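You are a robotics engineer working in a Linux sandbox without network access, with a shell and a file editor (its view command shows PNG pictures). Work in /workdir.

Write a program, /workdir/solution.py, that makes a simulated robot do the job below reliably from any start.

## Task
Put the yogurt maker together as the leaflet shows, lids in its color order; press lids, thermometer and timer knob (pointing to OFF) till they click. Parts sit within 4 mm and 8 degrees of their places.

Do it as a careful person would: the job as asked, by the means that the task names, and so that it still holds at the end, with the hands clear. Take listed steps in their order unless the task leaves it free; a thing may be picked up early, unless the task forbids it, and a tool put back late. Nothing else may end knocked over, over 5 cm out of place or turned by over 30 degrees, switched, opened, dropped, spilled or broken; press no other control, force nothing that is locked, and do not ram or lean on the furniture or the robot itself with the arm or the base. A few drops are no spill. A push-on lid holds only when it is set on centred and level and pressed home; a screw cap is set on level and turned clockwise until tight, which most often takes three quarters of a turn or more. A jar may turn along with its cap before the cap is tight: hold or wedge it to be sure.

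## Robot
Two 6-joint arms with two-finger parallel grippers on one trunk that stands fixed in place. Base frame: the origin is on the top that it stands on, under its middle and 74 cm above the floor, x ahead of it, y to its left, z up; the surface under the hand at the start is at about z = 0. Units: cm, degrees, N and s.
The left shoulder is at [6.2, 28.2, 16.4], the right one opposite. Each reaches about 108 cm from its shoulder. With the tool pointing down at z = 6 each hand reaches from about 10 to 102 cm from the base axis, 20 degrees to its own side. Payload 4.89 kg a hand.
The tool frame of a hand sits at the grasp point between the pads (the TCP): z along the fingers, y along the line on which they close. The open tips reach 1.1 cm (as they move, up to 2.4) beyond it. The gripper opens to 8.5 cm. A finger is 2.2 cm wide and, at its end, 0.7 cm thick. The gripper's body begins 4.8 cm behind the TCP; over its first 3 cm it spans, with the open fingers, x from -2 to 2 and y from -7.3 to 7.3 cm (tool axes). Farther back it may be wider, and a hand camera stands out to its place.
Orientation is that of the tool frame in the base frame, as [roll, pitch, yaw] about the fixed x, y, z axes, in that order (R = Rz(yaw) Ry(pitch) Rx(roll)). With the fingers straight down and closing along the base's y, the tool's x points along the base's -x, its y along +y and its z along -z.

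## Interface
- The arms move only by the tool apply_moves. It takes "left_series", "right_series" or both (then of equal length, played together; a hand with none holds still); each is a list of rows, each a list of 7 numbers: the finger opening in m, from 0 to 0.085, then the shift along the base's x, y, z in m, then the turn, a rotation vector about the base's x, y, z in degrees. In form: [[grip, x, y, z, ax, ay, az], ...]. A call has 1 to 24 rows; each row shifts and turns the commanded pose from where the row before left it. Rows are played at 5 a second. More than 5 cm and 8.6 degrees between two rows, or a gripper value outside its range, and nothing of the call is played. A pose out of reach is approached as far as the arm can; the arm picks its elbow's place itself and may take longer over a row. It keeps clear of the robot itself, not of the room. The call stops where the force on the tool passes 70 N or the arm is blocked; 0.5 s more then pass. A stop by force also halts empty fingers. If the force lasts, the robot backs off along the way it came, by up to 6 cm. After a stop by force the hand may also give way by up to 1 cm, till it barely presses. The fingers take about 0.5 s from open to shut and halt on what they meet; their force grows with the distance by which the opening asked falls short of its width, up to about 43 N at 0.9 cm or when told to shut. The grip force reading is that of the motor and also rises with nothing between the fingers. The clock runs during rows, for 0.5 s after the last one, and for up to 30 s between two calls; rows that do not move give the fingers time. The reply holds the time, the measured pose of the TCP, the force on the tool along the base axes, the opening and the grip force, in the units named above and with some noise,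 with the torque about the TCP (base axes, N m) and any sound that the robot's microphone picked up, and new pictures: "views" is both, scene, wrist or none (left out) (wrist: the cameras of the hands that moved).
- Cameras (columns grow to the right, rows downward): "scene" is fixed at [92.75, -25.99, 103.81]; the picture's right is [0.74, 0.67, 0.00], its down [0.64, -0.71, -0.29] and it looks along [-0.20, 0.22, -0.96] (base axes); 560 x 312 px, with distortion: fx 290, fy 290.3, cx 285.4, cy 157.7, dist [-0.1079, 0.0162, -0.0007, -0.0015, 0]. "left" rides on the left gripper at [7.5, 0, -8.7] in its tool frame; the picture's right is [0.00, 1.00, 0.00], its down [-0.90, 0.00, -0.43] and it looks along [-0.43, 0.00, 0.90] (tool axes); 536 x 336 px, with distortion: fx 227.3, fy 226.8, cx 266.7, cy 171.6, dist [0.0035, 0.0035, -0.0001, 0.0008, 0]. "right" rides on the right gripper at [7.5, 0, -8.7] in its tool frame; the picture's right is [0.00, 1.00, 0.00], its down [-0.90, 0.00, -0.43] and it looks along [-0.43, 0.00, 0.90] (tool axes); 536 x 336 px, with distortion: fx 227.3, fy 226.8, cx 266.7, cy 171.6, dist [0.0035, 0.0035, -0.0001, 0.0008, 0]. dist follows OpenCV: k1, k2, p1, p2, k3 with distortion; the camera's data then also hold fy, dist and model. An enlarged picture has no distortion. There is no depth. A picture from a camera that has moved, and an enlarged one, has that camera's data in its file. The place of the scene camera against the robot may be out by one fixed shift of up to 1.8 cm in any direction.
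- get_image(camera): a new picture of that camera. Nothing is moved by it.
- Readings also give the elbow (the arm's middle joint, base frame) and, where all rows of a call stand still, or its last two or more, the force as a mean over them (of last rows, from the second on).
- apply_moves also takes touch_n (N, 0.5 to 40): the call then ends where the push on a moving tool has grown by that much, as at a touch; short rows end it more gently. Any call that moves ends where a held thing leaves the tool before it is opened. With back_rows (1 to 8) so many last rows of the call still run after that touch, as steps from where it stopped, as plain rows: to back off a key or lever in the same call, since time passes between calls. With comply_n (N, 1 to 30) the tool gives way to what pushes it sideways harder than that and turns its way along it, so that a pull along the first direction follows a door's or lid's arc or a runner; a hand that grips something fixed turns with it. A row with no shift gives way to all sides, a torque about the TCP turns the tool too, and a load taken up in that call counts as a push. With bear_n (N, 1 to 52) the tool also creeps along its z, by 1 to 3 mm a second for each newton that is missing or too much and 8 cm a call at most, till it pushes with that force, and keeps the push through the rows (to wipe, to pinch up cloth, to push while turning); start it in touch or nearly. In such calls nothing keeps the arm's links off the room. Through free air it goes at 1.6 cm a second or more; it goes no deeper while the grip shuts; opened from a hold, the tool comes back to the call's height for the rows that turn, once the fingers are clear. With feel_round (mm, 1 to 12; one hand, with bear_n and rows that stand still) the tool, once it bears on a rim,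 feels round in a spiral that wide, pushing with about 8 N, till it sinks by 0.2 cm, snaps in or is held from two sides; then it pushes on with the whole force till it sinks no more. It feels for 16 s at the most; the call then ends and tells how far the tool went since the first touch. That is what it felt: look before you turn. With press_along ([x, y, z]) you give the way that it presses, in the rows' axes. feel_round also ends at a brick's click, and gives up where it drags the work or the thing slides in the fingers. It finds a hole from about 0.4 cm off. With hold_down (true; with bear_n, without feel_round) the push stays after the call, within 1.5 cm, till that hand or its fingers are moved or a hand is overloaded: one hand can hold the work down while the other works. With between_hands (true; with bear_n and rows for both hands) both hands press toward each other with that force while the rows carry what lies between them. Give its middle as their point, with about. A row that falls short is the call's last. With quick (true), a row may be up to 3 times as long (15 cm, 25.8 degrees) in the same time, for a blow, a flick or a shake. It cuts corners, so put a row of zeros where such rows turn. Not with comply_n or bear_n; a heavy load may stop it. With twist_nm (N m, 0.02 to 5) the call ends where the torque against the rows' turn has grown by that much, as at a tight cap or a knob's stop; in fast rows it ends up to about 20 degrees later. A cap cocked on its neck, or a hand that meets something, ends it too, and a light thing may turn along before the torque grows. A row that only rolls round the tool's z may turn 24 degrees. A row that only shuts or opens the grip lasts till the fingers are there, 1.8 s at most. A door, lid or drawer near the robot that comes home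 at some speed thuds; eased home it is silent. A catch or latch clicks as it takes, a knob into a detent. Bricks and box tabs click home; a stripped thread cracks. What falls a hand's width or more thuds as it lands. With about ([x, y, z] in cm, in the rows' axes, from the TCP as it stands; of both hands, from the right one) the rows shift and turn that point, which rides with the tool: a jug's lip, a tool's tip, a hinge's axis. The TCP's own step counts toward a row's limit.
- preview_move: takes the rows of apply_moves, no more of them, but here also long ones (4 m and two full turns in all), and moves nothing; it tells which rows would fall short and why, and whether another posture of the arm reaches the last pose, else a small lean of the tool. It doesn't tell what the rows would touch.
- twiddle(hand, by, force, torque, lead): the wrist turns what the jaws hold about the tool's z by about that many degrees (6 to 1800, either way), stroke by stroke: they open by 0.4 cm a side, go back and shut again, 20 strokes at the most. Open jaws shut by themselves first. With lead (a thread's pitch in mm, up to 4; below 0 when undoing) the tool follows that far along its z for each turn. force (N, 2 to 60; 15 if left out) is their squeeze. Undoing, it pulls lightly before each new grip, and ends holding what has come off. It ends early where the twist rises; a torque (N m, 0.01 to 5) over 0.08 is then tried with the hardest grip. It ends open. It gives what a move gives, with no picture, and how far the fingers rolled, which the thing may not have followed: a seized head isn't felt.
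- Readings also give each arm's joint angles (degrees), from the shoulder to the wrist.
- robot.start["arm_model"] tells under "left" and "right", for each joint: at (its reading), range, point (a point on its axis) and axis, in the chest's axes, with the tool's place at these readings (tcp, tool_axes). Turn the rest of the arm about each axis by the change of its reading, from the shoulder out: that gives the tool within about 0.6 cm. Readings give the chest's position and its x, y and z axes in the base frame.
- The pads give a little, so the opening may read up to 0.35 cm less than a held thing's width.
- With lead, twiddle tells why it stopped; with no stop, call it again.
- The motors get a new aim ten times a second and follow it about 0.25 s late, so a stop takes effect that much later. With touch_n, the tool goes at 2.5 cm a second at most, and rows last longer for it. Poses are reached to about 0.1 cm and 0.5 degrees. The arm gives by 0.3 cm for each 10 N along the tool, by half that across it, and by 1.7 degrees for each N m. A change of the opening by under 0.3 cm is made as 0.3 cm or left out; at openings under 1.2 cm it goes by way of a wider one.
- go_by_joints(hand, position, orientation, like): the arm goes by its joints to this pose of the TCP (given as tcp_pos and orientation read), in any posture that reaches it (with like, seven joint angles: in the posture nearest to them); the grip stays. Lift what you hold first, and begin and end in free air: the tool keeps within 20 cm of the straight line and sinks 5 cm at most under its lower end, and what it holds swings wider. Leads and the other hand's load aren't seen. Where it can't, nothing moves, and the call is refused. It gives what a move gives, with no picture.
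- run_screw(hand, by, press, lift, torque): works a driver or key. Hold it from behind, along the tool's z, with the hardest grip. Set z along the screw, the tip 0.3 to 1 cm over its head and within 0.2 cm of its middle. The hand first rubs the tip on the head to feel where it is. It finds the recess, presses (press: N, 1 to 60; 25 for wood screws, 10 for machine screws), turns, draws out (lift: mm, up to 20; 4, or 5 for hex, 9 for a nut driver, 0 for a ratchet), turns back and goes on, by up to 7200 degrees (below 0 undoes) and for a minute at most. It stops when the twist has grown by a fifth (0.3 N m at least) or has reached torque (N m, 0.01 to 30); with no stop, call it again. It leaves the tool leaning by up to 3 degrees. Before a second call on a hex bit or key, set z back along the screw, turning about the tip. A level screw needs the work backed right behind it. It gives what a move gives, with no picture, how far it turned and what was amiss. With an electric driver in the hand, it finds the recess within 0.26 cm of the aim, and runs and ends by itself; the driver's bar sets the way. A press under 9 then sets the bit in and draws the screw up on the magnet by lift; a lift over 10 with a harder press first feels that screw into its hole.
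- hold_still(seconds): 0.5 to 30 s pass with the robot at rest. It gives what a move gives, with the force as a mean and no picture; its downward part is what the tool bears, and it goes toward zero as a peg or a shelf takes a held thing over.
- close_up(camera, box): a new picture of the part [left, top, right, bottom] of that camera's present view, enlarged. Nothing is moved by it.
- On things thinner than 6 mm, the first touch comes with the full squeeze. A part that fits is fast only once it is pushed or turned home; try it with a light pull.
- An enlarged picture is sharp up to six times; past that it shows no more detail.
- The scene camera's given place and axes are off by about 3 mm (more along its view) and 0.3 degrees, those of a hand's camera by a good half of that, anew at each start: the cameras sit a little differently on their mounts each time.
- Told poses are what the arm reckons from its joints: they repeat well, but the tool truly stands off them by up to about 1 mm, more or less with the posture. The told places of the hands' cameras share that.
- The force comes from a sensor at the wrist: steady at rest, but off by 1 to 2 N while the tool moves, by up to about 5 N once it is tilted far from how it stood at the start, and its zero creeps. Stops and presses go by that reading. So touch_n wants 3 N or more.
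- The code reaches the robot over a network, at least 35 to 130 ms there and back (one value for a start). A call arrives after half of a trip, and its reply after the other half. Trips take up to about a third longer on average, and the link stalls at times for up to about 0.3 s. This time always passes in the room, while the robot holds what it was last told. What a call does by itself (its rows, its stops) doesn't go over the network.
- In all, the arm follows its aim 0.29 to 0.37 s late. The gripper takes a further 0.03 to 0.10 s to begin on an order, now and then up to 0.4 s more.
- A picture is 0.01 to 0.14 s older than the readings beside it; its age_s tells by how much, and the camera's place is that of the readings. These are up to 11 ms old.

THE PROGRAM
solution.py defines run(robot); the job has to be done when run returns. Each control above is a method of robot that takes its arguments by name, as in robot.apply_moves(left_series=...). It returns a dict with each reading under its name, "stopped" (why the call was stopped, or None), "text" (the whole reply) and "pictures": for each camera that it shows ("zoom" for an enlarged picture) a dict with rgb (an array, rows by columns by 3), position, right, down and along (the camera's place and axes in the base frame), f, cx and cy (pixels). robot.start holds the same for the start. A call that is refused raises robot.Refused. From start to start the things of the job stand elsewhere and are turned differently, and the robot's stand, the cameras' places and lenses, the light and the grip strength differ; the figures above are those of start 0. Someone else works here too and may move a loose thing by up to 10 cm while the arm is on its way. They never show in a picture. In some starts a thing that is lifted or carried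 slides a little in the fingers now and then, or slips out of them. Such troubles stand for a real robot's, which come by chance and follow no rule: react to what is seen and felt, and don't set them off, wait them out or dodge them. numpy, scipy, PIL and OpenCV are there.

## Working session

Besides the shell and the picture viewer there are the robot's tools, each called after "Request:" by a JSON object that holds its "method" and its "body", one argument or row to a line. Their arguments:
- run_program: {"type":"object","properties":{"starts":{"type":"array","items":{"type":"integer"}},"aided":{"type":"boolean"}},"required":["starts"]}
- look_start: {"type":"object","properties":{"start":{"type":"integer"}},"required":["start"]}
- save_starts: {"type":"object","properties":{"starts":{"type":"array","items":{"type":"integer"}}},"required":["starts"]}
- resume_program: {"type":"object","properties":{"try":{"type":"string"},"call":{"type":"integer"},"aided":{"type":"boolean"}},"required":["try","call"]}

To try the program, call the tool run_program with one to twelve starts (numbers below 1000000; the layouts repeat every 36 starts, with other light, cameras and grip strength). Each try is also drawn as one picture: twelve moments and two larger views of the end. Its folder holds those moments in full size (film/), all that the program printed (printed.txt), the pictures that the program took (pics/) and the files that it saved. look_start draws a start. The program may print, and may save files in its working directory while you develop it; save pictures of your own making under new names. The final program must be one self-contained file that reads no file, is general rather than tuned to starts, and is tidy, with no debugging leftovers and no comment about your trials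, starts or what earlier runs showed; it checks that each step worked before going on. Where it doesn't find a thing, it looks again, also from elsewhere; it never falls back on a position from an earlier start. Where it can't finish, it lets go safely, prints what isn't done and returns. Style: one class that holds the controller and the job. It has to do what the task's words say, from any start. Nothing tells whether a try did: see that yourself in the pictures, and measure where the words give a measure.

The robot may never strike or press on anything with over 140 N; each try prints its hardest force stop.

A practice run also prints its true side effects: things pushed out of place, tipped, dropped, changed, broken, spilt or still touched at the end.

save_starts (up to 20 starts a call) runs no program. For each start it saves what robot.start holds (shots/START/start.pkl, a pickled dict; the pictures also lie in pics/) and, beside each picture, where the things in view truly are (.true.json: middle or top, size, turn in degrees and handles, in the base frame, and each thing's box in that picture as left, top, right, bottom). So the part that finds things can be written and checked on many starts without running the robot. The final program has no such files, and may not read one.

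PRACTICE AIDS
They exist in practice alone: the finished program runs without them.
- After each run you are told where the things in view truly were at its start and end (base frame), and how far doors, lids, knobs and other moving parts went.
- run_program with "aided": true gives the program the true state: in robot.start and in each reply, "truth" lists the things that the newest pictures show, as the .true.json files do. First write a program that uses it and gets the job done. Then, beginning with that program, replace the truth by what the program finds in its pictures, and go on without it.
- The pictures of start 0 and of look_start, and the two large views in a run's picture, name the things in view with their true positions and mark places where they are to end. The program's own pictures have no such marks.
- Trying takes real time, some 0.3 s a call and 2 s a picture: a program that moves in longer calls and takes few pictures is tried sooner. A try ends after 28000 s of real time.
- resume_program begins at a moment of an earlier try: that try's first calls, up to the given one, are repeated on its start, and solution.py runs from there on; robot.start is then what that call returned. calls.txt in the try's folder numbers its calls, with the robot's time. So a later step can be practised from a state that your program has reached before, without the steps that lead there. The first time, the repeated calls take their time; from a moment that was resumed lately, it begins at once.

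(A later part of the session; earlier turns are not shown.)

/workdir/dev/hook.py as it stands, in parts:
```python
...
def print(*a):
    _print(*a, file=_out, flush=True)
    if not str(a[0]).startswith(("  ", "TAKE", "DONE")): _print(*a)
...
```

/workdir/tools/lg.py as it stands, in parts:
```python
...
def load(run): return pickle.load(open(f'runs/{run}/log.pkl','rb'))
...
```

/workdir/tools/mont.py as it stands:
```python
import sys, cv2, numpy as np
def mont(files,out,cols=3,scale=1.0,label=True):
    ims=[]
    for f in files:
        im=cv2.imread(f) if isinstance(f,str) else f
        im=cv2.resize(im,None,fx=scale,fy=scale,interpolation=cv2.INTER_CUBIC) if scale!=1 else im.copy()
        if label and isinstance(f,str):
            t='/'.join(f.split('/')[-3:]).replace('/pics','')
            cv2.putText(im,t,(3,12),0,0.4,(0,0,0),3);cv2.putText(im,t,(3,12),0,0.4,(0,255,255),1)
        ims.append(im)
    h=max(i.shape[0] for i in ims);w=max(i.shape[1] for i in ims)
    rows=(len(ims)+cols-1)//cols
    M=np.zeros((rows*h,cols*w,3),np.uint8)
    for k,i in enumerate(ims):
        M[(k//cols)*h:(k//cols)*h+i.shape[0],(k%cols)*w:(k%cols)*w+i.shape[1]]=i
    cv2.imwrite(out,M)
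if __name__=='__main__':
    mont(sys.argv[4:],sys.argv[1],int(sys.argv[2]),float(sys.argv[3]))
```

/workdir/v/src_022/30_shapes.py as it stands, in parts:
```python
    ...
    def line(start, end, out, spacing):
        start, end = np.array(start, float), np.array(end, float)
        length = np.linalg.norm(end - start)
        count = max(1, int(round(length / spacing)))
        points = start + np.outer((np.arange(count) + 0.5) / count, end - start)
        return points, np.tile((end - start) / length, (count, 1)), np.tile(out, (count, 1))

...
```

Request:
{"method": "run_program", "body": {
  "starts": [12,17,4,5,6,7,8,10,11,13],
  "aided": true
}}

```text
start 12: the program ran to its end; ended at 944 s after 606 calls; force stops 0; side effects: none; picture: runs/026_start12/film.png
truly, at the start (base frame, cm): yogurt maker base middle [65.9, -11.9, 2.9], turned 93.0 degrees; jar rack middle [53.9, -40.7, 2.8], turned 93.0 degrees; yogurt jar middle [74.6, -47.6, 3.9], turned 93.0 degrees; yogurt jar middle [66.7, -47.9, 3.9], turned 93.0 degrees; yogurt jar middle [74.3, -39.7, 3.9], turned 93.0 degrees; yogurt jar middle [66.4, -40.0, 3.9], turned 93.0 degrees; yogurt jar middle [73.9, -31.8, 3.9], turned 93.0 degrees; yogurt jar middle [66.0, -32.2, 3.9], turned 93.0 degrees; clear cover middle [54.3, 17.8, 4.4], turned 88.0 degrees; red jar lid middle [67.1, 16.5, 1.1], turned 88.0 degrees; red jar lid middle [75.1, 24.3, 1.1], turned 88.0 degrees; yellow jar lid middle [74.7, 8.3, 1.1], turned 88.0 degrees; yellow jar lid middle [67.3, 24.5, 1.1], turned 88.0 degrees; blue jar lid middle [74.9, 16.3, 1.1], turned 88.0 degrees; blue jar lid middle [66.9, 8.5, 1.1], turned 88.0 degrees; dial thermometer middle [74.9, 30.9, 2.2], turned 154.0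 degrees
truly, at the end (base frame, cm): yogurt maker base middle [65.9, -11.9, 2.9], turned 93.0 degrees; jar rack middle [63.7, -12.0, 4.5], turned 93.0 degrees; yogurt jar middle [67.4, -4.6, 5.6], turned 138.0 degrees; yogurt jar middle [59.6, -5.1, 5.6], turned 53.0 degrees; yogurt jar middle [67.8, -11.9, 5.6], turned 133.0 degrees; yogurt jar middle [59.9, -12.2, 5.6], turned 134.0 degrees; yogurt jar middle [68.1, -19.0, 5.6], turned 93.0 degrees; yogurt jar middle [60.1, -19.4, 5.6], turned 178.0 degrees; clear cover middle [63.6, -12.0, 8.9], turned 93.0 degrees; red jar lid middle [68.1, -19.0, 8.7], turned 88.0 degrees; red jar lid middle [60.1, -19.4, 8.7], turned 133.0 degrees; yellow jar lid middle [67.8, -11.9, 8.7], turned 126.0 degrees; yellow jar lid middle [59.9, -12.2, 8.7], turned 89.0 degrees; blue jar lid middle [67.4, -4.6, 8.7], turned 88.0 degrees; blue jar lid middle [59.6, -5.1, 8.7], turned 88.0 degrees; dial thermometer middle [63.2, -4.8, 9.7], turned 92.0 degrees
STOP c244 396.2 stopped in row 15 (left hand): the arm was blocked (upper arm on something outside); the commanded pose is now the measured one
Trying again: the arm was stopped: stopped in row 15 (left hand): the arm was blocked (upper arm on something outside); the commanded pose is now the measured one
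STOP c260 431.1 stopped in row 15 (left hand): the arm was blocked (forearm on something outside); the commanded pose is now the measured one
Trying again: the arm was stopped: stopped in row 15 (left hand): the arm was blocked (forearm on something outside); the commanded pose is now the measured one
SLID red c320 [-0.09 -0.03  0.14] [-0. -0.  0.] gap 5.24
SLID yellow c354 [-0.07  0.03 -0.16] [-0.   -3.44  0.  ] gap 5.24
SPIRAL c508 ["left joints allow a turn about the tool's z of: [120.0, -220.0]", 'the left tool went since the first touch: [-0.24, -0.04, -0.36]', 'hardest press of base, trunk or arm so far: 85 N', 'stopped in row 3 (left hand): it sank and bears again, or is held from two sides; the commanded pose is now the measured one']
STOP c508 778.7 stopped in row 3 (left hand): it sank and bears again, or is held from two sides; the commanded pose is now the measured one

start 17: the program ran to its end; ended at 786 s after 516 calls; force stops 0; side effects: none; picture: runs/026_start17/film.png
truly, at the start (base frame, cm): yogurt maker base middle [52.0, 8.9, 2.9], turned -4.0 degrees; jar rack middle [39.5, -20.3, 2.8], turned 97.0 degrees; yogurt jar middle [60.4, -24.7, 3.9], turned 10.0 degrees; yogurt jar middle [52.9, -26.5, 3.9], turned 97.0 degrees; yogurt jar middle [59.8, -17.7, 3.9], turned 97.0 degrees; yogurt jar middle [51.9, -18.7, 3.9], turned 97.0 degrees; yogurt jar middle [58.8, -9.9, 3.9], turned 97.0 degrees; yogurt jar middle [50.7, -9.8, 3.9], turned 24.0 degrees; clear cover middle [39.3, 37.0, 4.4], turned 90.0 degrees; red jar lid middle [52.2, 36.0, 1.1], turned 90.0 degrees; red jar lid middle [60.0, 44.0, 1.1], turned 90.0 degrees; yellow jar lid middle [60.0, 28.0, 1.1], turned 90.0 degrees; yellow jar lid middle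 [52.2, 44.0, 1.1], turned 90.0 degrees; blue jar lid middle [60.0, 36.0, 1.1], turned 90.0 degrees; blue jar lid middle [52.2, 28.0, 1.1], turned 90.0 degrees; dial thermometer middle [57.3, 50.8, 3.4], turned 90.0 degrees
truly, at the end (base frame, cm): yogurt maker base middle [52.1, 8.9, 2.9], turned -4.0 degrees; jar rack middle [52.2, 10.9, 4.5], turned 176.0 degrees; yogurt jar middle [59.1, 6.6, 5.6], turned -42.0 degrees; yogurt jar middle [59.6, 14.3, 5.6], turned 138.0 degrees; yogurt jar middle [52.6, 14.8, 5.6], turned 130.0 degrees; yogurt jar middle [51.9, 7.1, 5.6], turned 128.0 degrees; yogurt jar middle [44.7, 7.4, 5.6], turned 178.0 degrees; yogurt jar middle [45.4, 15.3, 5.6], turned -2.0 degrees; clear cover middle [52.4, 11.1, 8.9], turned -4.0 degrees; red jar lid middle [44.7, 7.4, 8.7], turned 90.0 degrees; red jar lid middle [45.4, 15.3, 8.7], turned 100.0 degrees; yellow jar lid middle [51.9, 7.1, 8.7], turned 126.0 degrees; yellow jar lid middle [52.6, 14.8, 8.7], turned 90.0 degrees; blue jar lid middle [59.1, 6.6, 8.7], turned 77.0 degrees; blue jar lid middle [59.6, 14.3, 8.7], turned 90.0 degrees; dial thermometer middle [59.6, 10.6, 9.7], turned -4.0 degrees
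SLID knob c42 [-0.09  0.18  0.21] [-0.    0.    0.23] gap 2.69
Trying again: the jar is not where it was
NOT SIGHTED jar c184
SLID jar c228 [0.15 0.08 0.  ] [-0. -0.  0.] gap 4.67
SPIRAL c459 ["left joints allow a turn about the tool's z of: [10.0, -330.0]", 'the left tool went since the first touch: [0.07, 0.11, -0.4]', 'stopped in row 3 (left hand): it sank and bears again, or is held from two sides; the commanded pose is now the measured one']
STOP c459 705.5 stopped in row 3 (left hand): it sank and bears again, or is held from two sides; the commanded pose is now the measured one

start 4: the program ran to its end; ended at 833 s after 523 calls; force stops 0; side effects: none; picture: runs/026_start4/film.png
truly, at the start (base frame, cm): yogurt maker base middle [50.7, -11.2, 2.9], turned 81.0 degrees; jar rack middle [44.3, -38.5, 2.8], turned 90.0 degrees; yogurt jar middle [64.7, -46.3, 3.9], turned 90.0 degrees; yogurt jar middle [56.8, -46.3, 3.9], turned 90.0 degrees; yogurt jar middle [64.7, -38.4, 3.9], turned 90.0 degrees; yogurt jar middle [56.1, -39.5, 3.9], turned 105.0 degrees; yogurt jar middle [64.7, -30.5, 3.9], turned 90.0 degrees; yogurt jar middle [57.1, -29.4, 3.9], turned 21.0 degrees; clear cover middle [44.3, 17.0, 4.4], turned 90.0 degrees; red jar lid middle [57.2, 16.0, 1.1], turned 90.0 degrees; red jar lid middle [65.0, 24.0, 1.1], turned 90.0 degrees; yellow jar lid middle [65.0, 8.0, 1.1], turned 90.0 degrees; yellow jar lid middle [57.2, 24.0, 1.1], turned 90.0 degrees; blue jar lid middle [65.0, 16.0, 1.1], turned 90.0 degrees; blue jar lid middle [57.2, 8.0, 1.1], turned 90.0 degrees; dial thermometer middle [62.3, 30.8, 3.4], turned 90.0 degrees
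truly, at the end (base frame, cm): yogurt maker base middle [50.7, -11.2, 2.9], turned 81.0 degrees; jar rack middle [48.7, -10.8, 4.5], turned 81.0 degrees; yogurt jar middle [53.7, -4.3, 5.6], turned 120.0 degrees; yogurt jar middle [46.0, -3.1, 5.6], turned 35.0 degrees; yogurt jar middle [52.5, -11.4, 5.6], turned 125.0 degrees; yogurt jar middle [44.8, -10.2, 5.6], turned 140.0 degrees; yogurt jar middle [51.5, -18.6, 5.6], turned 81.0 degrees; yogurt jar middle [43.7, -17.3, 5.6], turned 51.0 degrees; clear cover middle [48.6, -10.9, 8.9], turned 81.0 degrees; red jar lid middle [51.5, -18.6, 8.7], turned 90.0 degrees; red jar lid middle [43.7, -17.3, 8.7], turned 125.0 degrees; yellow jar lid middle [52.5, -11.4, 8.7], turned 115.0 degrees; yellow jar lid middle [44.8, -10.2, 8.7], turned 90.0 degrees; blue jar lid middle [46.0, -3.1, 8.7], turned 90.0 degrees; blue jar lid middle [53.7, -4.3, 8.7], turned 90.0 degrees; dial thermometer middle [49.7, -3.8, 9.7], turned 81.0 degrees
SLID jar c165 [-0.03 -0.03  0.46] [-0.  0. -0.] gap 4.65

start 5: the program ran to its end; ended at 940 s after 572 calls; force stops 0; side effects: none; picture: runs/026_start5/film.png
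truly, at the start (base frame, cm): yogurt maker base middle [58.5, 4.9, 2.9], turned 93.0 degrees; jar rack middle [49.2, -26.9, 2.8], turned 96.0 degrees; yogurt jar middle [71.5, -31.4, 3.9], turned -142.0 degrees; yogurt jar middle [62.5, -33.3, 3.9], turned 96.0 degrees; yogurt jar middle [68.0, -24.0, 3.9], turned 13.0 degrees; yogurt jar middle [61.6, -25.5, 3.9], turned 96.0 degrees; yogurt jar middle [68.6, -16.8, 3.9], turned 96.0 degrees; yogurt jar middle [60.8, -17.6, 3.9], turned 96.0 degrees; clear cover middle [49.3, 32.0, 4.4], turned 90.0 degrees; red jar lid middle [62.2, 31.0, 1.1], turned 90.0 degrees; red jar lid middle [70.0, 39.0, 1.1], turned 90.0 degrees; yellow jar lid middle [70.0, 23.0, 1.1], turned 90.0 degrees; yellow jar lid middle [62.2, 39.0, 1.1], turned 90.0 degrees; blue jar lid middle [70.0, 31.0, 1.1], turned 90.0 degrees; blue jar lid middle [62.2, 23.0, 1.1], turned 90.0 degrees; dial thermometer middle [67.3, 45.8, 3.4], turned 90.0 degrees
truly, at the end (base frame, cm): yogurt maker base middle [58.5, 4.9, 2.9], turned 93.0 degrees; jar rack middle [56.4, 4.9, 4.5], turned 93.0 degrees; yogurt jar middle [59.9, 12.3, 5.6], turned -97.0 degrees; yogurt jar middle [52.1, 11.9, 5.6], turned 57.0 degrees; yogurt jar middle [60.3, 5.2, 5.6], turned 13.0 degrees; yogurt jar middle [52.6, 4.6, 5.6], turned 46.0 degrees; yogurt jar middle [60.6, -2.1, 5.6], turned 21.0 degrees; yogurt jar middle [53.0, -2.6, 5.6], turned 177.0 degrees; clear cover middle [56.4, 4.8, 8.9], turned 93.0 degrees; red jar lid middle [53.0, -2.6, 8.7], turned 90.0 degrees; red jar lid middle [60.6, -2.1, 8.7], turned 140.0 degrees; yellow jar lid middle [52.6, 4.6, 8.7], turned 120.0 degrees; yellow jar lid middle [60.3, 5.2, 8.7], turned 90.0 degrees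; blue jar lid middle [59.9, 12.3, 8.7], turned 90.0 degrees; blue jar lid middle [52.1, 11.9, 8.7], turned 135.0 degrees; dial thermometer middle [56.1, 12.0, 9.7], turned 92.0 degrees
SLID knob c38 [-0.16  0.06 -0.  ] [-0.   -0.    0.66] gap 2.67
SPIRAL c45 ["right joints allow a turn about the tool's z of: [160.0, -190.0]", 'the right tool went since the first touch: [-0.1, -0.08, 0.01]', 'stopped in row 3 (right hand): it sank and bears again, or is held from two sides; the commanded pose is now the measured one']
STOP c45 97.2 stopped in row 3 (right hand): it sank and bears again, or is held from two sides; the commanded pose is now the measured one
SLID rack c81 [ 0.02 -0.03  0.45] [0.   0.   0.15] gap 2.67
Trying again: the jar is not where it was
NOT SIGHTED jar c177
STOP c194 329.4 stopped in row 6 (right hand): the held thing left the tool; the commanded pose is now the measured one
Trying again: the jar slipped out of the fingers
NOT SIGHTED jar c200

start 6: the program ran to its end; ended at 828 s after 512 calls; force stops 0; side effects: none; picture: runs/026_start6/film.png
truly, at the start (base frame, cm): yogurt maker base middle [49.7, -6.8, 2.9], turned 92.0 degrees; jar rack middle [42.4, -35.7, 2.8], turned -95.0 degrees; yogurt jar middle [64.7, -41.3, 3.9], turned 90.0 degrees; yogurt jar middle [56.8, -41.3, 3.9], turned 90.0 degrees; yogurt jar middle [64.7, -33.4, 3.9], turned 90.0 degrees; yogurt jar middle [56.8, -33.4, 3.9], turned 90.0 degrees; yogurt jar middle [64.7, -25.5, 3.9], turned 90.0 degrees; yogurt jar middle [56.8, -25.5, 3.9], turned 90.0 degrees; clear cover middle [44.3, 22.0, 4.4], turned 90.0 degrees; red jar lid middle [57.2, 21.0, 1.1], turned 90.0 degrees; red jar lid middle [65.0, 29.0, 1.1], turned 90.0 degrees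; yellow jar lid middle [65.0, 13.0, 1.1], turned 90.0 degrees; yellow jar lid middle [57.2, 29.0, 1.1], turned 90.0 degrees; blue jar lid middle [65.0, 21.0, 1.1], turned 90.0 degrees; blue jar lid middle [57.2, 13.0, 1.1], turned 90.0 degrees; dial thermometer middle [62.3, 35.8, 3.4], turned 90.0 degrees
truly, at the end (base frame, cm): yogurt maker base middle [49.7, -6.8, 2.9], turned 92.0 degrees; jar rack middle [47.5, -6.9, 4.5], turned 92.0 degrees; yogurt jar middle [51.3, 0.4, 5.6], turned 130.0 degrees; yogurt jar middle [43.6, 0.3, 5.6], turned 50.0 degrees; yogurt jar middle [51.5, -6.7, 5.6], turned 130.0 degrees; yogurt jar middle [43.7, -7.0, 5.6], turned 130.0 degrees; yogurt jar middle [51.7, -14.0, 5.6], turned 90.0 degrees; yogurt jar middle [43.9, -14.1, 5.6], turned 175.0 degrees; clear cover middle [47.5, -7.0, 8.9], turned 91.0 degrees; red jar lid middle [43.9, -14.1, 8.7], turned 90.0 degrees; red jar lid middle [51.7, -14.0, 8.7], turned 125.0 degrees; yellow jar lid middle [43.7, -7.0, 8.7], turned 130.0 degrees; yellow jar lid middle [51.5, -6.7, 8.7], turned 90.0 degrees; blue jar lid middle [43.6, 0.3, 8.7], turned 90.0 degrees; blue jar lid middle [51.3, 0.4, 8.7], turned 95.0 degrees; dial thermometer middle [47.3, 0.2, 9.7], turned 91.0 degrees
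SLID rack c74 [ 0.02 -0.26 -0.  ] [0.   0.   0.04] gap 2.68
SLID jar c97 [-0.01  0.15  0.  ] [0. 0. 0.] gap 4.72

start 7: the program ran to its end; ended at 830 s after 518 calls; force stops 0; side effects: none; picture: runs/026_start7/film.png
truly, at the start (base frame, cm): yogurt maker base middle [50.4, -6.1, 2.9], turned 90.0 degrees; jar rack middle [39.6, -35.0, 2.8], turned 87.0 degrees; yogurt jar middle [59.5, -43.9, 3.9], turned 87.0 degrees; yogurt jar middle [51.6, -43.5, 3.9], turned 87.0 degrees; yogurt jar middle [59.9, -36.0, 3.9], turned 87.0 degrees; yogurt jar middle [52.1, -35.6, 3.9], turned 87.0 degrees; yogurt jar middle [60.4, -28.2, 3.9], turned 87.0 degrees; yogurt jar middle [52.5, -27.7, 3.9], turned 87.0 degrees; clear cover middle [39.3, 22.0, 4.4], turned 90.0 degrees; red jar lid middle [52.2, 21.0, 1.1], turned 90.0 degrees; red jar lid middle [60.0, 29.0, 1.1], turned 90.0 degrees; yellow jar lid middle [60.0, 13.0, 1.1], turned 90.0 degrees; yellow jar lid middle [52.2, 29.0, 1.1], turned 90.0 degrees; blue jar lid middle [60.0, 21.0, 1.1], turned 90.0 degrees; blue jar lid middle [52.2, 13.0, 1.1], turned 90.0 degrees; dial thermometer middle [57.3, 35.8, 3.4], turned 90.0 degrees
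truly, at the end (base frame, cm): yogurt maker base middle [50.4, -6.1, 2.9], turned 90.0 degrees; jar rack middle [48.4, -6.1, 4.5], turned 90.0 degrees; yogurt jar middle [52.3, 1.1, 5.6], turned 127.0 degrees; yogurt jar middle [44.6, 1.1, 5.6], turned 42.0 degrees; yogurt jar middle [52.4, -6.1, 5.6], turned 47.0 degrees; yogurt jar middle [44.5, -6.0, 5.6], turned 46.0 degrees; yogurt jar middle [52.2, -13.3, 5.6], turned 5.0 degrees; yogurt jar middle [44.5, -13.2, 5.6], turned 92.0 degrees; clear cover middle [48.3, -6.2, 8.9], turned 89.0 degrees; red jar lid middle [52.2, -13.3, 8.7], turned 90.0 degrees; red jar lid middle [44.5, -13.2, 8.7], turned 128.0 degrees; yellow jar lid middle [52.4, -6.1, 8.7], turned 90.0 degrees; yellow jar lid middle [44.5, -6.0, 8.7], turned 90.0 degrees; blue jar lid middle [52.3, 1.1, 8.7], turned 90.0 degrees; blue jar lid middle [44.6, 1.1, 8.7], turned 130.0 degrees; dial thermometer middle [48.4, 1.0, 9.8], turned 89.0 degrees
NOT SIGHTED knob c27
SLID knob c45 [-0.12 -0.12 -0.23] [-0.   -0.    1.34] gap 2.68
SLID red c298 [-0.02  0.05 -0.2 ] [ 0.  0. -0.] gap 5.28

start 8: the program ran to its end; ended at 864 s after 524 calls; force stops 0; side effects: none; picture: runs/026_start8/film.png
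truly, at the start (base frame, cm): yogurt maker base middle [49.4, -1.3, 2.9], turned 95.0 degrees; jar rack middle [38.8, -29.6, 2.8], turned 90.0 degrees; yogurt jar middle [59.1, -37.5, 3.9], turned 90.0 degrees; yogurt jar middle [51.2, -37.4, 3.9], turned 90.0 degrees; yogurt jar middle [60.0, -30.8, 3.9], turned -12.0 degrees; yogurt jar middle [52.6, -28.3, 3.9], turned -76.0 degrees; yogurt jar middle [59.3, -21.7, 3.9], turned 90.0 degrees; yogurt jar middle [51.4, -21.6, 3.9], turned 90.0 degrees; clear cover middle [39.3, 27.0, 4.4], turned 90.0 degrees; red jar lid middle [52.2, 26.0, 1.1], turned 90.0 degrees; red jar lid middle [60.0, 34.0, 1.1], turned 90.0 degrees; yellow jar lid middle [60.0, 18.0, 1.1], turned 90.0 degrees; yellow jar lid middle [52.2, 34.0, 1.1], turned 90.0 degrees; blue jar lid middle [60.0, 26.0, 1.1], turned 90.0 degrees; blue jar lid middle [52.2, 18.0, 1.1], turned 90.0 degrees; dial thermometer middle [57.3, 40.8, 3.4], turned 90.0 degrees
truly, at the end (base frame, cm): yogurt maker base middle [49.4, -1.3, 2.9], turned 95.0 degrees; jar rack middle [47.2, -1.5, 4.5], turned -85.0 degrees; yogurt jar middle [50.5, 6.1, 5.6], turned 134.0 degrees; yogurt jar middle [42.8, 5.2, 5.6], turned 50.0 degrees; yogurt jar middle [51.1, -1.1, 5.6], turned -47.0 degrees; yogurt jar middle [43.4, -1.8, 5.6], turned -91.0 degrees; yogurt jar middle [51.8, -8.3, 5.6], turned 19.0 degrees; yogurt jar middle [43.9, -8.9, 5.6], turned 137.0 degrees; clear cover middle [47.3, -1.5, 8.9], turned 95.0 degrees; red jar lid middle [51.8, -8.3, 8.7], turned 115.0 degrees; red jar lid middle [43.9, -8.9, 8.7], turned 145.0 degrees; yellow jar lid middle [43.4, -1.8, 8.7], turned 125.0 degrees; yellow jar lid middle [51.1, -1.1, 8.7], turned 93.0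 degrees; blue jar lid middle [50.5, 6.1, 8.7], turned 50.0 degrees; blue jar lid middle [42.8, 5.2, 8.7], turned 130.0 degrees; dial thermometer middle [46.7, 5.6, 9.7], turned 94.0 degrees
SLID knob c36 [-0.25 -0.15  0.42] [-0.    0.    1.23] gap 2.68
SLID rack c81 [-0.25 -0.02  0.01] [0.   0.   0.03] gap 2.68
Trying again: the jar is not where it was
NOT SIGHTED jar c97
SLID red c301 [-0.07 -0.04  0.16] [ 0. -0. -0.] gap 5.28
SLID yellow c372 [ 0.02  0.04 -0.18] [-0. -0.  0.] gap 5.28

start 10: the program ran to its end; ended at 787 s after 512 calls; force stops 0; side effects: none; picture: runs/026_start10/film.png
truly, at the start (base frame, cm): yogurt maker base middle [60.9, 3.2, 2.9], turned 87.0 degrees; jar rack middle [53.9, -23.4, 2.8], turned 90.0 degrees; yogurt jar middle [74.4, -31.2, 3.9], turned 90.0 degrees; yogurt jar middle [66.5, -31.2, 3.9], turned 90.0 degrees; yogurt jar middle [74.3, -23.3, 3.9], turned 90.0 degrees; yogurt jar middle [66.4, -23.3, 3.9], turned 90.0 degrees; yogurt jar middle [74.3, -15.4, 3.9], turned 90.0 degrees; yogurt jar middle [66.4, -15.4, 3.9], turned 90.0 degrees; clear cover middle [54.3, 32.0, 4.4], turned 90.0 degrees; red jar lid middle [67.2, 31.0, 1.1], turned 90.0 degrees; red jar lid middle [75.0, 39.0, 1.1], turned 90.0 degrees; yellow jar lid middle [75.0, 23.0, 1.1], turned 90.0 degrees; yellow jar lid middle [67.2, 39.0, 1.1], turned 90.0 degrees; blue jar lid middle [75.0, 31.0, 1.1], turned 90.0 degrees; blue jar lid middle [67.2, 23.0, 1.1], turned 90.0 degrees; dial thermometer middle [72.3, 45.8, 3.4], turned 90.0 degrees
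truly, at the end (base frame, cm): yogurt maker base middle [60.9, 3.2, 2.9], turned 87.0 degrees; jar rack middle [58.8, 3.4, 4.5], turned -93.0 degrees; yogurt jar middle [63.2, 10.4, 5.6], turned 130.0 degrees; yogurt jar middle [55.1, 10.8, 5.6], turned 41.0 degrees; yogurt jar middle [62.7, 3.1, 5.6], turned 50.0 degrees; yogurt jar middle [54.9, 3.5, 5.6], turned 131.0 degrees; yogurt jar middle [62.5, -4.1, 5.6], turned 90.0 degrees; yogurt jar middle [54.7, -3.7, 5.6], turned 170.0 degrees; clear cover middle [58.8, 3.2, 8.9], turned 87.0 degrees; red jar lid middle [62.5, -4.1, 8.7], turned 90.0 degrees; red jar lid middle [54.7, -3.7, 8.7], turned 140.0 degrees; yellow jar lid middle [62.7, 3.1, 8.7], turned 125.0 degrees; yellow jar lid middle [54.9, 3.5, 8.7], turned 90.0 degrees; blue jar lid middle [55.1, 10.8, 8.7], turned 90.0 degrees; blue jar lid middle [63.2, 10.4, 8.7], turned 90.0 degrees; dial thermometer middle [59.2, 10.4, 9.7], turned 86.0 degrees
SLID knob c39 [-0.23  0.03  0.19] [-0.   -0.   -0.71] gap 2.67
SLID rack c81 [ 0.03 -0.16  0.  ] [ 0.   -0.   -0.15] gap 2.67

start 11: the program ran to its end; ended at 868 s after 551 calls; force stops 0; side effects: none; picture: runs/026_start11/film.png
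truly, at the start (base frame, cm): yogurt maker base middle [57.1, -6.6, 2.9], turned 88.0 degrees; jar rack middle [49.0, -33.4, 2.8], turned 90.0 degrees; yogurt jar middle [69.4, -41.2, 3.9], turned 90.0 degrees; yogurt jar middle [61.5, -41.2, 3.9], turned 90.0 degrees; yogurt jar middle [69.4, -33.3, 3.9], turned 90.0 degrees; yogurt jar middle [61.5, -33.3, 3.9], turned 90.0 degrees; yogurt jar middle [69.4, -25.4, 3.9], turned 90.0 degrees; yogurt jar middle [61.5, -25.4, 3.9], turned 90.0 degrees; clear cover middle [49.3, 22.0, 4.4], turned 90.0 degrees; red jar lid middle [62.2, 21.0, 1.1], turned 90.0 degrees; red jar lid middle [70.0, 29.0, 1.1], turned 90.0 degrees; yellow jar lid middle [70.0, 13.0, 1.1], turned 90.0 degrees; yellow jar lid middle [62.2, 29.0, 1.1], turned 90.0 degrees; blue jar lid middle [70.0, 21.0, 1.1], turned 90.0 degrees; blue jar lid middle [62.2, 13.0, 1.1], turned 90.0 degrees; dial thermometer middle [62.2, 34.5, 2.2], turned -87.0 degrees
truly, at the end (base frame, cm): yogurt maker base middle [57.1, -6.6, 2.9], turned 88.0 degrees; jar rack middle [55.0, -6.6, 4.5], turned -91.0 degrees; yogurt jar middle [59.1, 0.5, 5.6], turned 130.0 degrees; yogurt jar middle [51.3, 0.6, 5.6], turned 45.0 degrees; yogurt jar middle [59.0, -6.6, 5.6], turned 131.0 degrees; yogurt jar middle [51.2, -6.4, 5.6], turned 131.0 degrees; yogurt jar middle [58.7, -13.9, 5.6], turned 90.0 degrees; yogurt jar middle [51.0, -13.7, 5.6], turned 171.0 degrees; clear cover middle [55.0, -6.6, 8.9], turned 88.0 degrees; red jar lid middle [51.0, -13.7, 8.7], turned 90.0 degrees; red jar lid middle [58.7, -13.9, 8.7], turned 125.0 degrees; yellow jar lid middle [51.2, -6.4, 8.7], turned 125.0 degrees; yellow jar lid middle [59.0, -6.6, 8.7], turned 105.0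 degrees; blue jar lid middle [59.1, 0.5, 8.7], turned 90.0 degrees; blue jar lid middle [51.3, 0.6, 8.7], turned 90.0 degrees; dial thermometer middle [55.2, 0.6, 9.7], turned 89.0 degrees
SLID rack c84 [0.12 0.1  0.01] [ 0.   -0.   -0.07] gap 2.66
SLID yellow c351 [ 0.07 -0.01 -0.17] [-0. -0.  0.] gap 5.29

start 13: the program ran to its end; ended at 909 s after 598 calls; force stops 0; side effects: none; picture: runs/026_start13/film.png
truly, at the start (base frame, cm): yogurt maker base middle [59.0, -11.0, 2.9], turned 90.0 degrees; jar rack middle [49.3, -39.7, 2.8], turned 92.0 degrees; yogurt jar middle [70.0, -46.8, 3.9], turned 92.0 degrees; yogurt jar middle [62.1, -47.1, 3.9], turned 92.0 degrees; yogurt jar middle [69.7, -38.9, 3.9], turned 92.0 degrees; yogurt jar middle [61.8, -39.2, 3.9], turned 92.0 degrees; yogurt jar middle [69.4, -31.0, 3.9], turned 92.0 degrees; yogurt jar middle [61.5, -31.3, 3.9], turned 92.0 degrees; clear cover middle [49.6, 17.0, 4.4], turned 91.0 degrees; red jar lid middle [62.5, 16.1, 1.1], turned 91.0 degrees; red jar lid middle [70.3, 24.2, 1.1], turned 91.0 degrees; yellow jar lid middle [71.2, 7.4, 1.1], turned -66.0 degrees; yellow jar lid middle [62.5, 24.1, 1.1], turned 91.0 degrees; blue jar lid middle [70.3, 16.2, 1.1], turned 91.0 degrees; blue jar lid middle [62.6, 8.1, 1.1], turned 91.0 degrees; dial thermometer middle [67.5, 30.9, 3.4], turned 91.0 degrees
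truly, at the end (base frame, cm): yogurt maker base middle [59.0, -11.1, 2.9], turned 90.0 degrees; jar rack middle [56.9, -11.0, 4.5], turned -90.0 degrees; yogurt jar middle [61.0, -3.9, 5.6], turned 132.0 degrees; yogurt jar middle [53.2, -4.0, 5.6], turned 46.0 degrees; yogurt jar middle [60.9, -10.8, 5.6], turned 133.0 degrees; yogurt jar middle [53.1, -11.1, 5.6], turned 132.0 degrees; yogurt jar middle [60.9, -18.4, 5.6], turned 135.0 degrees; yogurt jar middle [53.0, -18.2, 5.6], turned 177.0 degrees; clear cover middle [56.9, -11.2, 8.9], turned 90.0 degrees; red jar lid middle [60.9, -18.4, 8.7], turned 91.0 degrees; red jar lid middle [53.0, -18.2, 8.7], turned 26.0 degrees; yellow jar lid middle [60.9, -10.8, 8.7], turned -66.0 degrees; yellow jar lid middle [53.1, -11.1, 8.7], turned 91.0 degrees; blue jar lid middle [61.0, -3.9, 8.7], turned 91.0 degrees; blue jar lid middle [53.2, -4.0, 8.7], turned 91.0 degrees; dial thermometer middle [56.9, -4.0, 9.7], turned 89.0 degrees
SPIRAL c45 ["right joints allow a turn about the tool's z of: [160.0, -180.0]", 'the right tool went since the first touch: [-0.01, -0.17, 0.02]', 'stopped in row 3 (right hand): it sank and bears again, or is held from two sides; the commanded pose is now the measured one']
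STOP c45 93.0 stopped in row 3 (right hand): it sank and bears again, or is held from two sides; the commanded pose is now the measured one
SLID rack c81 [-0.1  -0.14  0.04] [0.   0.   0.12] gap 2.68
SLID jar c104 [-0.12 -0.11  0.11] [ 0.  0. -0.] gap 4.68
Trying again: the jar is not where it was
NOT SIGHTED jar c121
SLID yellow c348 [-0.18 -0.01  0.28] [0. 0. 0.] gap 5.28
SLID yellow c352 [-0.03  0.    0.17] [ 0. -0.  0.] gap 5.28
Trying again: the yellow is not on its seat
SLID yellow c375 [ 0.07 -0.   -0.19] [ 0.  0. -0.] gap 5.28
SLID yellow c379 [-0.04 -0.02  0.16] [ 0.  0. -0.] gap 5.28
SLID yellow c410 [-0.15  0.02  0.29] [ 0.  0. -0.] gap 5.28
```

```bash
cd /workdir && cp -r src v/src_026 && grep -n "c2[3-6][0-9]" runs/026_start12/log.txt | cut -c1-170 | head -40; sed -n '236,262p' runs/026_start12/calls.txt | tr '\n' ';'; ls runs/026_start12/film
```

```text
160:  #72 c234 search-sight thermometer at [74.01 28.59  2.2 ] yaw -112.5 tilt 90.0 m0.76 s0.00 err [ 0.07 -0.   -0.  ] yaw 93.5 truetilt 90
161:  #72 c234 search-sight thermometer at [73.39 30.59  0.5 ] yaw 180.0 tilt 180.0 m0.69 s0.00 err [-1.51 -0.31  0.8 ] yaw 26.0 truetilt 90
162:  #72 c234 search-sight thermometer at [72.39 30.47  1.  ] yaw -15.0 tilt 145.0 m0.66 s0.00 err [-1.13 -0.81  0.85] yaw -169.0 truetilt 90
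163:  #72 c234 search-sight thermometer at [75.39 29.09  2.2 ] yaw 52.5 tilt 90.0 m0.64 s0.00 err [-1.04 -3.79 -0.  ] yaw -101.5 truetilt 90
164:  #72 c234 sight thermometer at [73.84 28.63  2.2 ] yaw -114.9 tilt 90.0 m0.60 s1.00 err [-0.01 -0.01 -0.  ] yaw 91.1 truetilt 90
165:  #72 c234 sight thermometer at [73.42 30.42  0.5 ] yaw -179.5 tilt 180.0 m0.31 s1.00 err [-1.48 -0.48  0.8 ] yaw 26.5 truetilt 90
166:  #72 c234 sight thermometer at [72.8  30.38  1.  ] yaw -20.6 tilt 145.0 m0.28 s1.00 err [-0.76 -1.03  0.85] yaw -174.6 truetilt 90
167:  #72 c234 sight thermometer at [75.14 29.33  2.2 ] yaw 55.8 tilt 90.0 m0.34 s1.00 err [-1.16 -3.64 -0.  ] yaw -98.2 truetilt 90
168:  #72 c234 sight thermometer at [73.83 28.63  2.22] yaw 64.9 tilt 90.7 m0.62 s1.00 err [-0.02  0.    0.05] yaw -89.1 truetilt 90
169:  #69 c234 search-survey holder at [72.64 31.09  0.5 ] yaw 0.0 tilt 0.0 m0.53 s0.00 
170:  #73 c236 search-sight red at [67.14 16.47  0.5 ] yaw 0.0 tilt 0.0 m0.98 s0.00 err [ 0.04 -0.03  0.02] yaw -88.0 truetilt 0
171:  #73 c236 sight red at [67.17 16.49  0.5 ] yaw 0.0 tilt 0.0 m0.95 s1.00 err [ 0.07 -0.01  0.02] yaw -88.0 truetilt 0
172:  #73 c236 sight red at [67.17 16.49  0.52] yaw 0.0 tilt 0.0 m0.95 s1.00 err [ 0.07 -0.01  0.04] yaw -88.0 truetilt 0
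173:TAKE red c236 t=380.0 yaw 0 lean 0 room 0.75
174:  #74 c239 take red at [67.16 16.51  0.5 ] yaw 0.0 tilt 0.0 m1.00 s1.00 err [0.06 0.01 0.02] yaw -88.0 truetilt 0
175:  #75 c242 take red at [67.13 16.57  0.5 ] yaw 0.0 tilt 0.0 m1.00 s0.72 err [0.03 0.07 0.02] yaw -88.0 truetilt 0
177:STOP c244 396.2 stopped in row 15 (left hand): the arm was blocked (upper arm on something outside); the commanded pose is now the measured one
179:  c247 sink left -0.01 F [0.0, 0.1, 1.0] T [0.0, -0.03, -0.01]
180:  #76 c252 search-sight red at [67.13 16.69  0.5 ] yaw 0.0 tilt 0.0 m0.98 s0.00 err [0.03 0.09 0.02] yaw -88.0 truetilt 0
181:  #76 c252 sight red at [67.17 16.64  0.5 ] yaw 0.0 tilt 0.0 m0.91 s1.00 err [0.07 0.04 0.02] yaw -88.0 truetilt 0
182:  #76 c252 sight red at [67.17 16.64  0.51] yaw 0.0 tilt 0.0 m0.90 s1.00 err [0.07 0.04 0.03] yaw -88.0 truetilt 0
183:TAKE red c252 t=414.7 yaw 0 lean 0 room 0.61
184:  #77 c255 take red at [67.18 16.62  0.5 ] yaw 0.0 tilt 0.0 m0.99 s1.00 err [0.08 0.02 0.02] yaw -88.0 truetilt 0
185:  #78 c258 take red at [67.17 16.64  0.5 ] yaw 0.0 tilt 0.0 m0.94 s0.73 err [0.07 0.04 0.02] yaw -88.0 truetilt 0
187:STOP c260 431.1 stopped in row 15 (left hand): the arm was blocked (forearm on something outside); the commanded pose is now the measured one
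189:  c263 sink left 0.01 F [0.1, -0.1, 1.3] T [0.01, 0.01, 0.02]
190:  #79 c268 search-check_base base at [ 64.01 -11.91  -0.  ] yaw 93.0 tilt 0.0 m0.42 s0.00 err [ 0.26  0.1  -0.05] yaw 0.0 truetilt 0
191:  #79 c268 check_base base at [ 63.77 -11.97  -0.  ] yaw 93.0 tilt 0.0 m0.87 s0.79 err [ 0.02  0.04 -0.05] yaw -0.0 truetilt 0
192:  #79 c268 check_base base at [ 63.77 -11.97   0.  ] yaw 93.0 tilt 0.0 m0.86 s0.79 err [ 0.02  0.05 -0.05] yaw -0.0 truetilt 0
236 380.1 s close_up;237 381.8 s apply_moves;238 386.6 s apply_moves;239 386.7 s close_up;240 388.7 s apply_moves;241 390.2 s apply_moves;242 390.2 s close_up;243 391.9 s apply_moves;244 396.2 s apply_moves;245 399.5 s apply_moves;246 405.0 s apply_moves;247 408.6 s apply_moves;248 410.1 s apply_moves;249 411.6 s apply_moves;250 412.8 s apply_moves;251 414.7 s apply_moves;252 414.8 s close_up;253 416.5 s apply_moves;254 421.3 s apply_moves;255 421.4 s close_up;256 423.4 s apply_moves;257 424.9 s apply_moves;258 424.9 s close_up;259 426.6 s apply_moves;260 431.1 s apply_moves;261 434.3 s apply_moves;262 439.8 s apply_moves;00_0s.png
01_43s.png
02_78s.png
03_117s.png
04_163s.png
05_230s.png
06_289s.png
07_405s.png
08_558s.png
09_688s.png
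10_804s.png
11_944s.png
```

View /workdir/runs/026_start12/film.png

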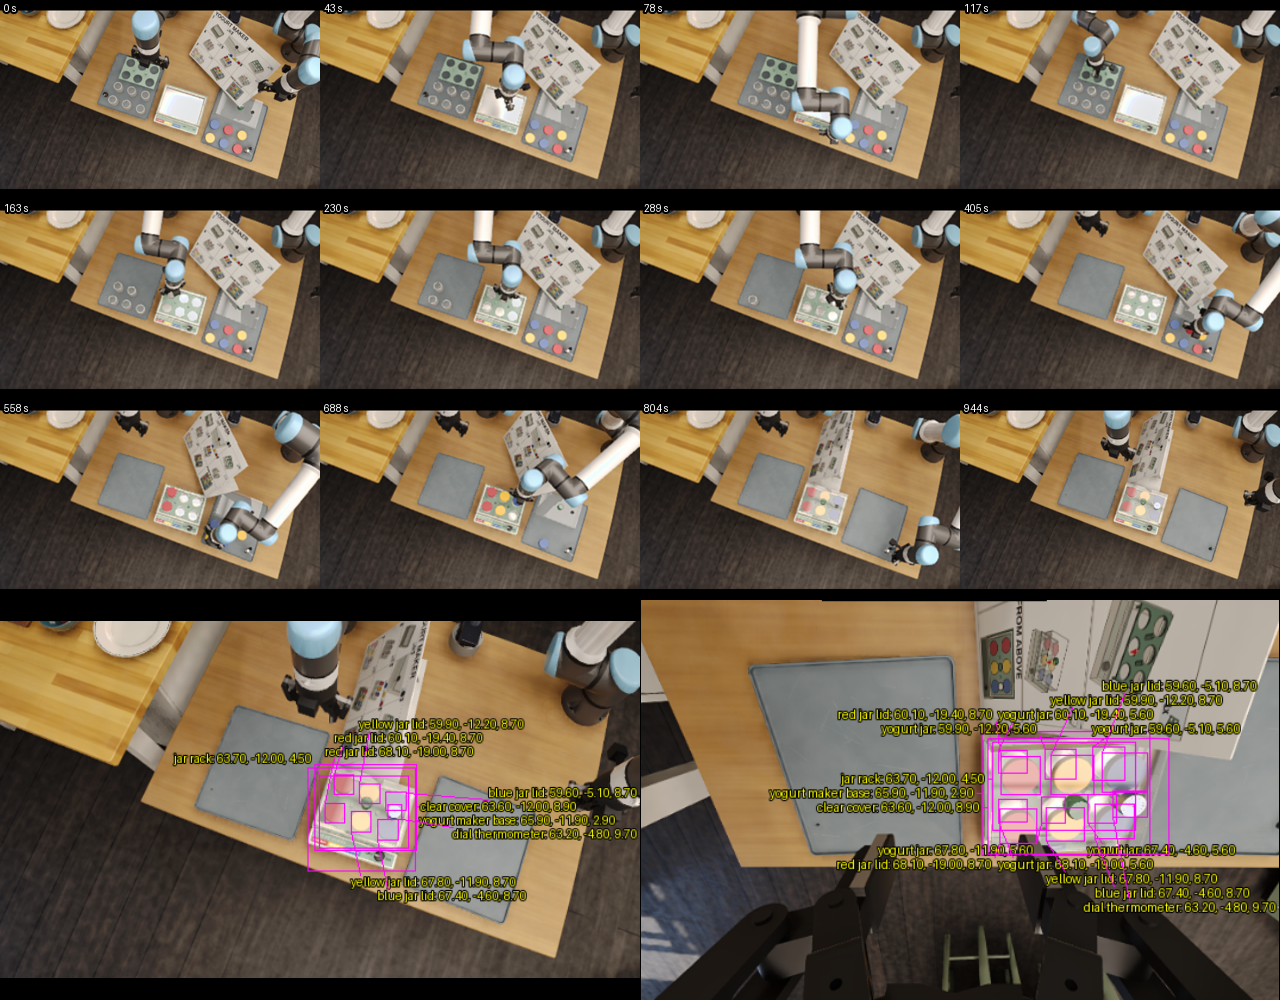

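```bash
cd /workdir && cat tools/leaf.py; python3 tools/leaf.py runs/026_* ; python3 tools/mont.py v/a.png 6 0.5 $(for s in $(seq 0 35); do [ $s = 18 ] && s=54; ls shots/$s/pics/*scene.png; done)
```

```text
import cv2,glob,sys,numpy as np
sift=cv2.SIFT_create(contrastThreshold=0.01)
def feats(im):
    g=cv2.resize(cv2.cvtColor(im,cv2.COLOR_BGR2GRAY),None,fx=3,fy=3,interpolation=cv2.INTER_CUBIC); return sift.detectAndCompute(g,None)
ref=cv2.imread('runs/022_start17/film/00_0s.png'); m=np.zeros(ref.shape[:2],np.uint8)
Q=np.float32([[212,28],[392,20],[388,128],[232,140]])
k0,d0=feats(ref); keep=[i for i,k in enumerate(k0) if cv2.pointPolygonTest(Q,(k.pt[0]/3,k.pt[1]/3),False)>0]
k0=[k0[i] for i in keep]; d0=d0[keep]
def corners(f):
    k,d=feats(cv2.imread(f)); M=[a for a,b in cv2.BFMatcher().knnMatch(d0,d,k=2) if a.distance<.8*b.distance]
    if len(M)<8: return None
    H,inl=cv2.findHomography(np.float32([k0[a.queryIdx].pt for a in M])/3,np.float32([k[a.trainIdx].pt for a in M])/3,cv2.RANSAC,1.0)
    return cv2.perspectiveTransform(Q[None],H)[0] if H is not None and inl.sum()>25 else None
for r in sys.argv[1:]:
    f=sorted(glob.glob(r+'/film/*.png')); C=[corners(x) for x in f]; ok=[c for c in C if c is not None]
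    print(r[5:], ' '.join('-' if c is None else f"{np.linalg.norm((c-ok[0])[2:],axis=1).max()/3.9:.1f}" for c in C))
026_start10 0.0 - 0.1 0.3 0.1 0.1 - 0.2 - 0.3 1.0 0.0
026_start11 0.0 - 0.4 0.3 0.4 0.4 0.5 0.1 - 0.5 0.2 0.1
026_start12 0.0 0.2 0.1 0.2 0.2 0.3 0.1 4.8 - - - -
026_start13 0.0 0.2 0.3 - - - - 0.4 0.2 - 0.5 0.3
026_start17 0.0 2.3 2.5 2.5 2.5 2.5 2.5 2.5 3.0 3.2 3.7 3.2
026_start4 0.0 - 2.4 2.9 2.5 2.5 - 2.4 2.5 2.5 2.5 2.6
026_start5 0.0 - 0.3 0.3 0.5 0.6 0.2 0.2 - 0.2 0.6 0.0
026_start6 0.0 0.2 0.1 0.2 0.1 0.1 0.1 0.1 - - 0.4 0.1
026_start7 0.0 - 2.0 2.5 - 3.0 - 2.6 2.6 2.7 2.7 2.6
026_start8 0.0 - 0.6 0.7 - 1.0 0.8 0.8 - 0.7 0.9 0.7
```

View /workdir/v/a.png

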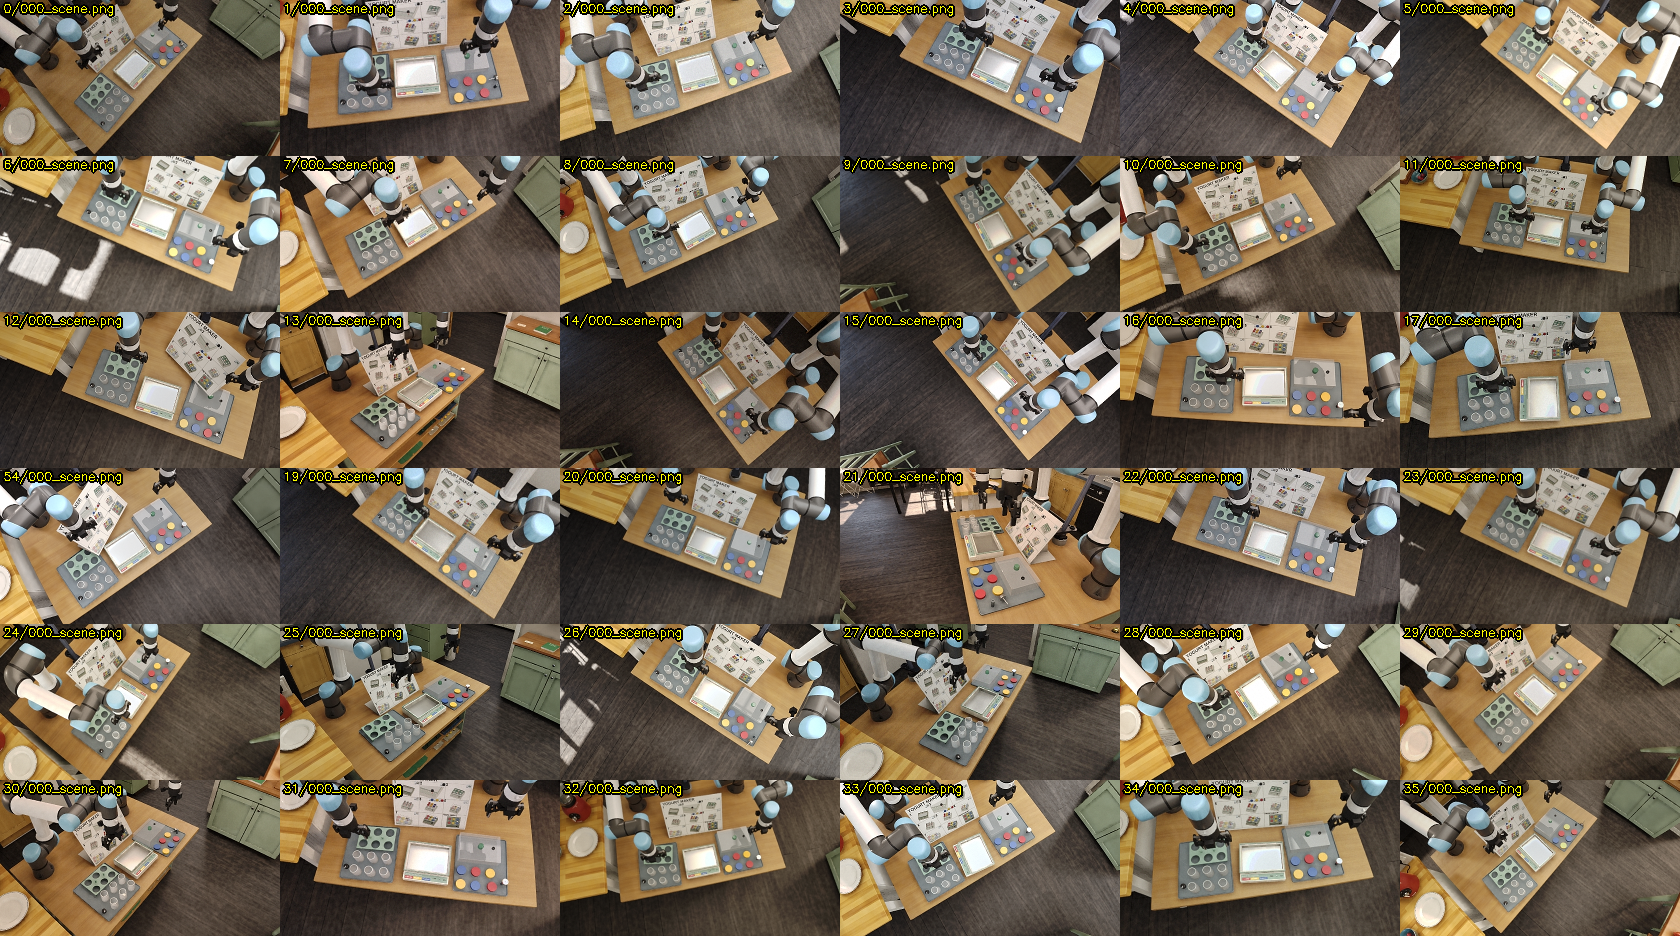

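```bash
cd /workdir && python3 - <<'E'
import cv2,glob,numpy as np
ims=[]
for s,(x,y) in ((32,(130,0)),(12,(300,0)),(21,(290,20)),(13,(90,40))):
    im=cv2.imread(glob.glob(f'shots/{s}/pics/*scene.png')[0]); print(im.shape)
    c=cv2.resize(im[y:y+200,x:x+240],None,fx=3,fy=3,interpolation=cv2.INTER_CUBIC)
    for k in range(0,240,20): cv2.putText(c,str(x+k),(k*3,12),0,.4,(0,255,255)); cv2.line(c,(k*3,14),(k*3,22),(0,255,255))
    for k in range(20,200,20): cv2.putText(c,str(y+k),(0,k*3),0,.4,(0,255,255)); cv2.line(c,(0,k*3),(30,k*3),(0,255,255))
    ims.append(c)
cv2.imwrite('v/a.png',np.vstack([np.hstack(ims[:2]),np.hstack(ims[2:])]))
import pickle
st=pickle.load(open('shots/12/start.pkl','rb')); print(st['arm_model']['left'])
E
```

```text
(312, 560, 3)
(312, 560, 3)
(312, 560, 3)
(312, 560, 3)
{'at': [8.03, -1.29, 0.01, 98.5, 97.22, 89.97, 8.06], 'range': [[-170.0, 170.0], [-95.0, 112.0], [0.0, 0.0], [2.0, 164.0], [-66.0, 273.0], [-170.0, 170.0], [-175.0, 175.0]], 'point': [[6.0, 42.0, 0.0], [4.07, 28.34, 0.0], [4.07, 28.34, 0.0], [4.96, 41.44, 42.49], [43.46, 36.01, 37.57], [41.69, 23.43, 37.57], [51.59, 22.03, 27.58]], 'axis': [[0.0, 0.0, -1.0], [0.1397, 0.9902, 0.0], [0.0, 0.0, 0.0], [0.1397, 0.9902, 0.0], [-0.1397, -0.9902, 0.0], [0.9902, -0.1397, 0.0002], [-0.0001, 0.0005, 1.0]], 'slides': [False, False, False, False, False, False, False], 'tcp': [51.59, 22.02, 13.37], 'tool_axes': [[-1.0, -0.0005, -0.0001], [-0.0005, 1.0, -0.0005], [0.0001, -0.0005, -1.0]]}
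```

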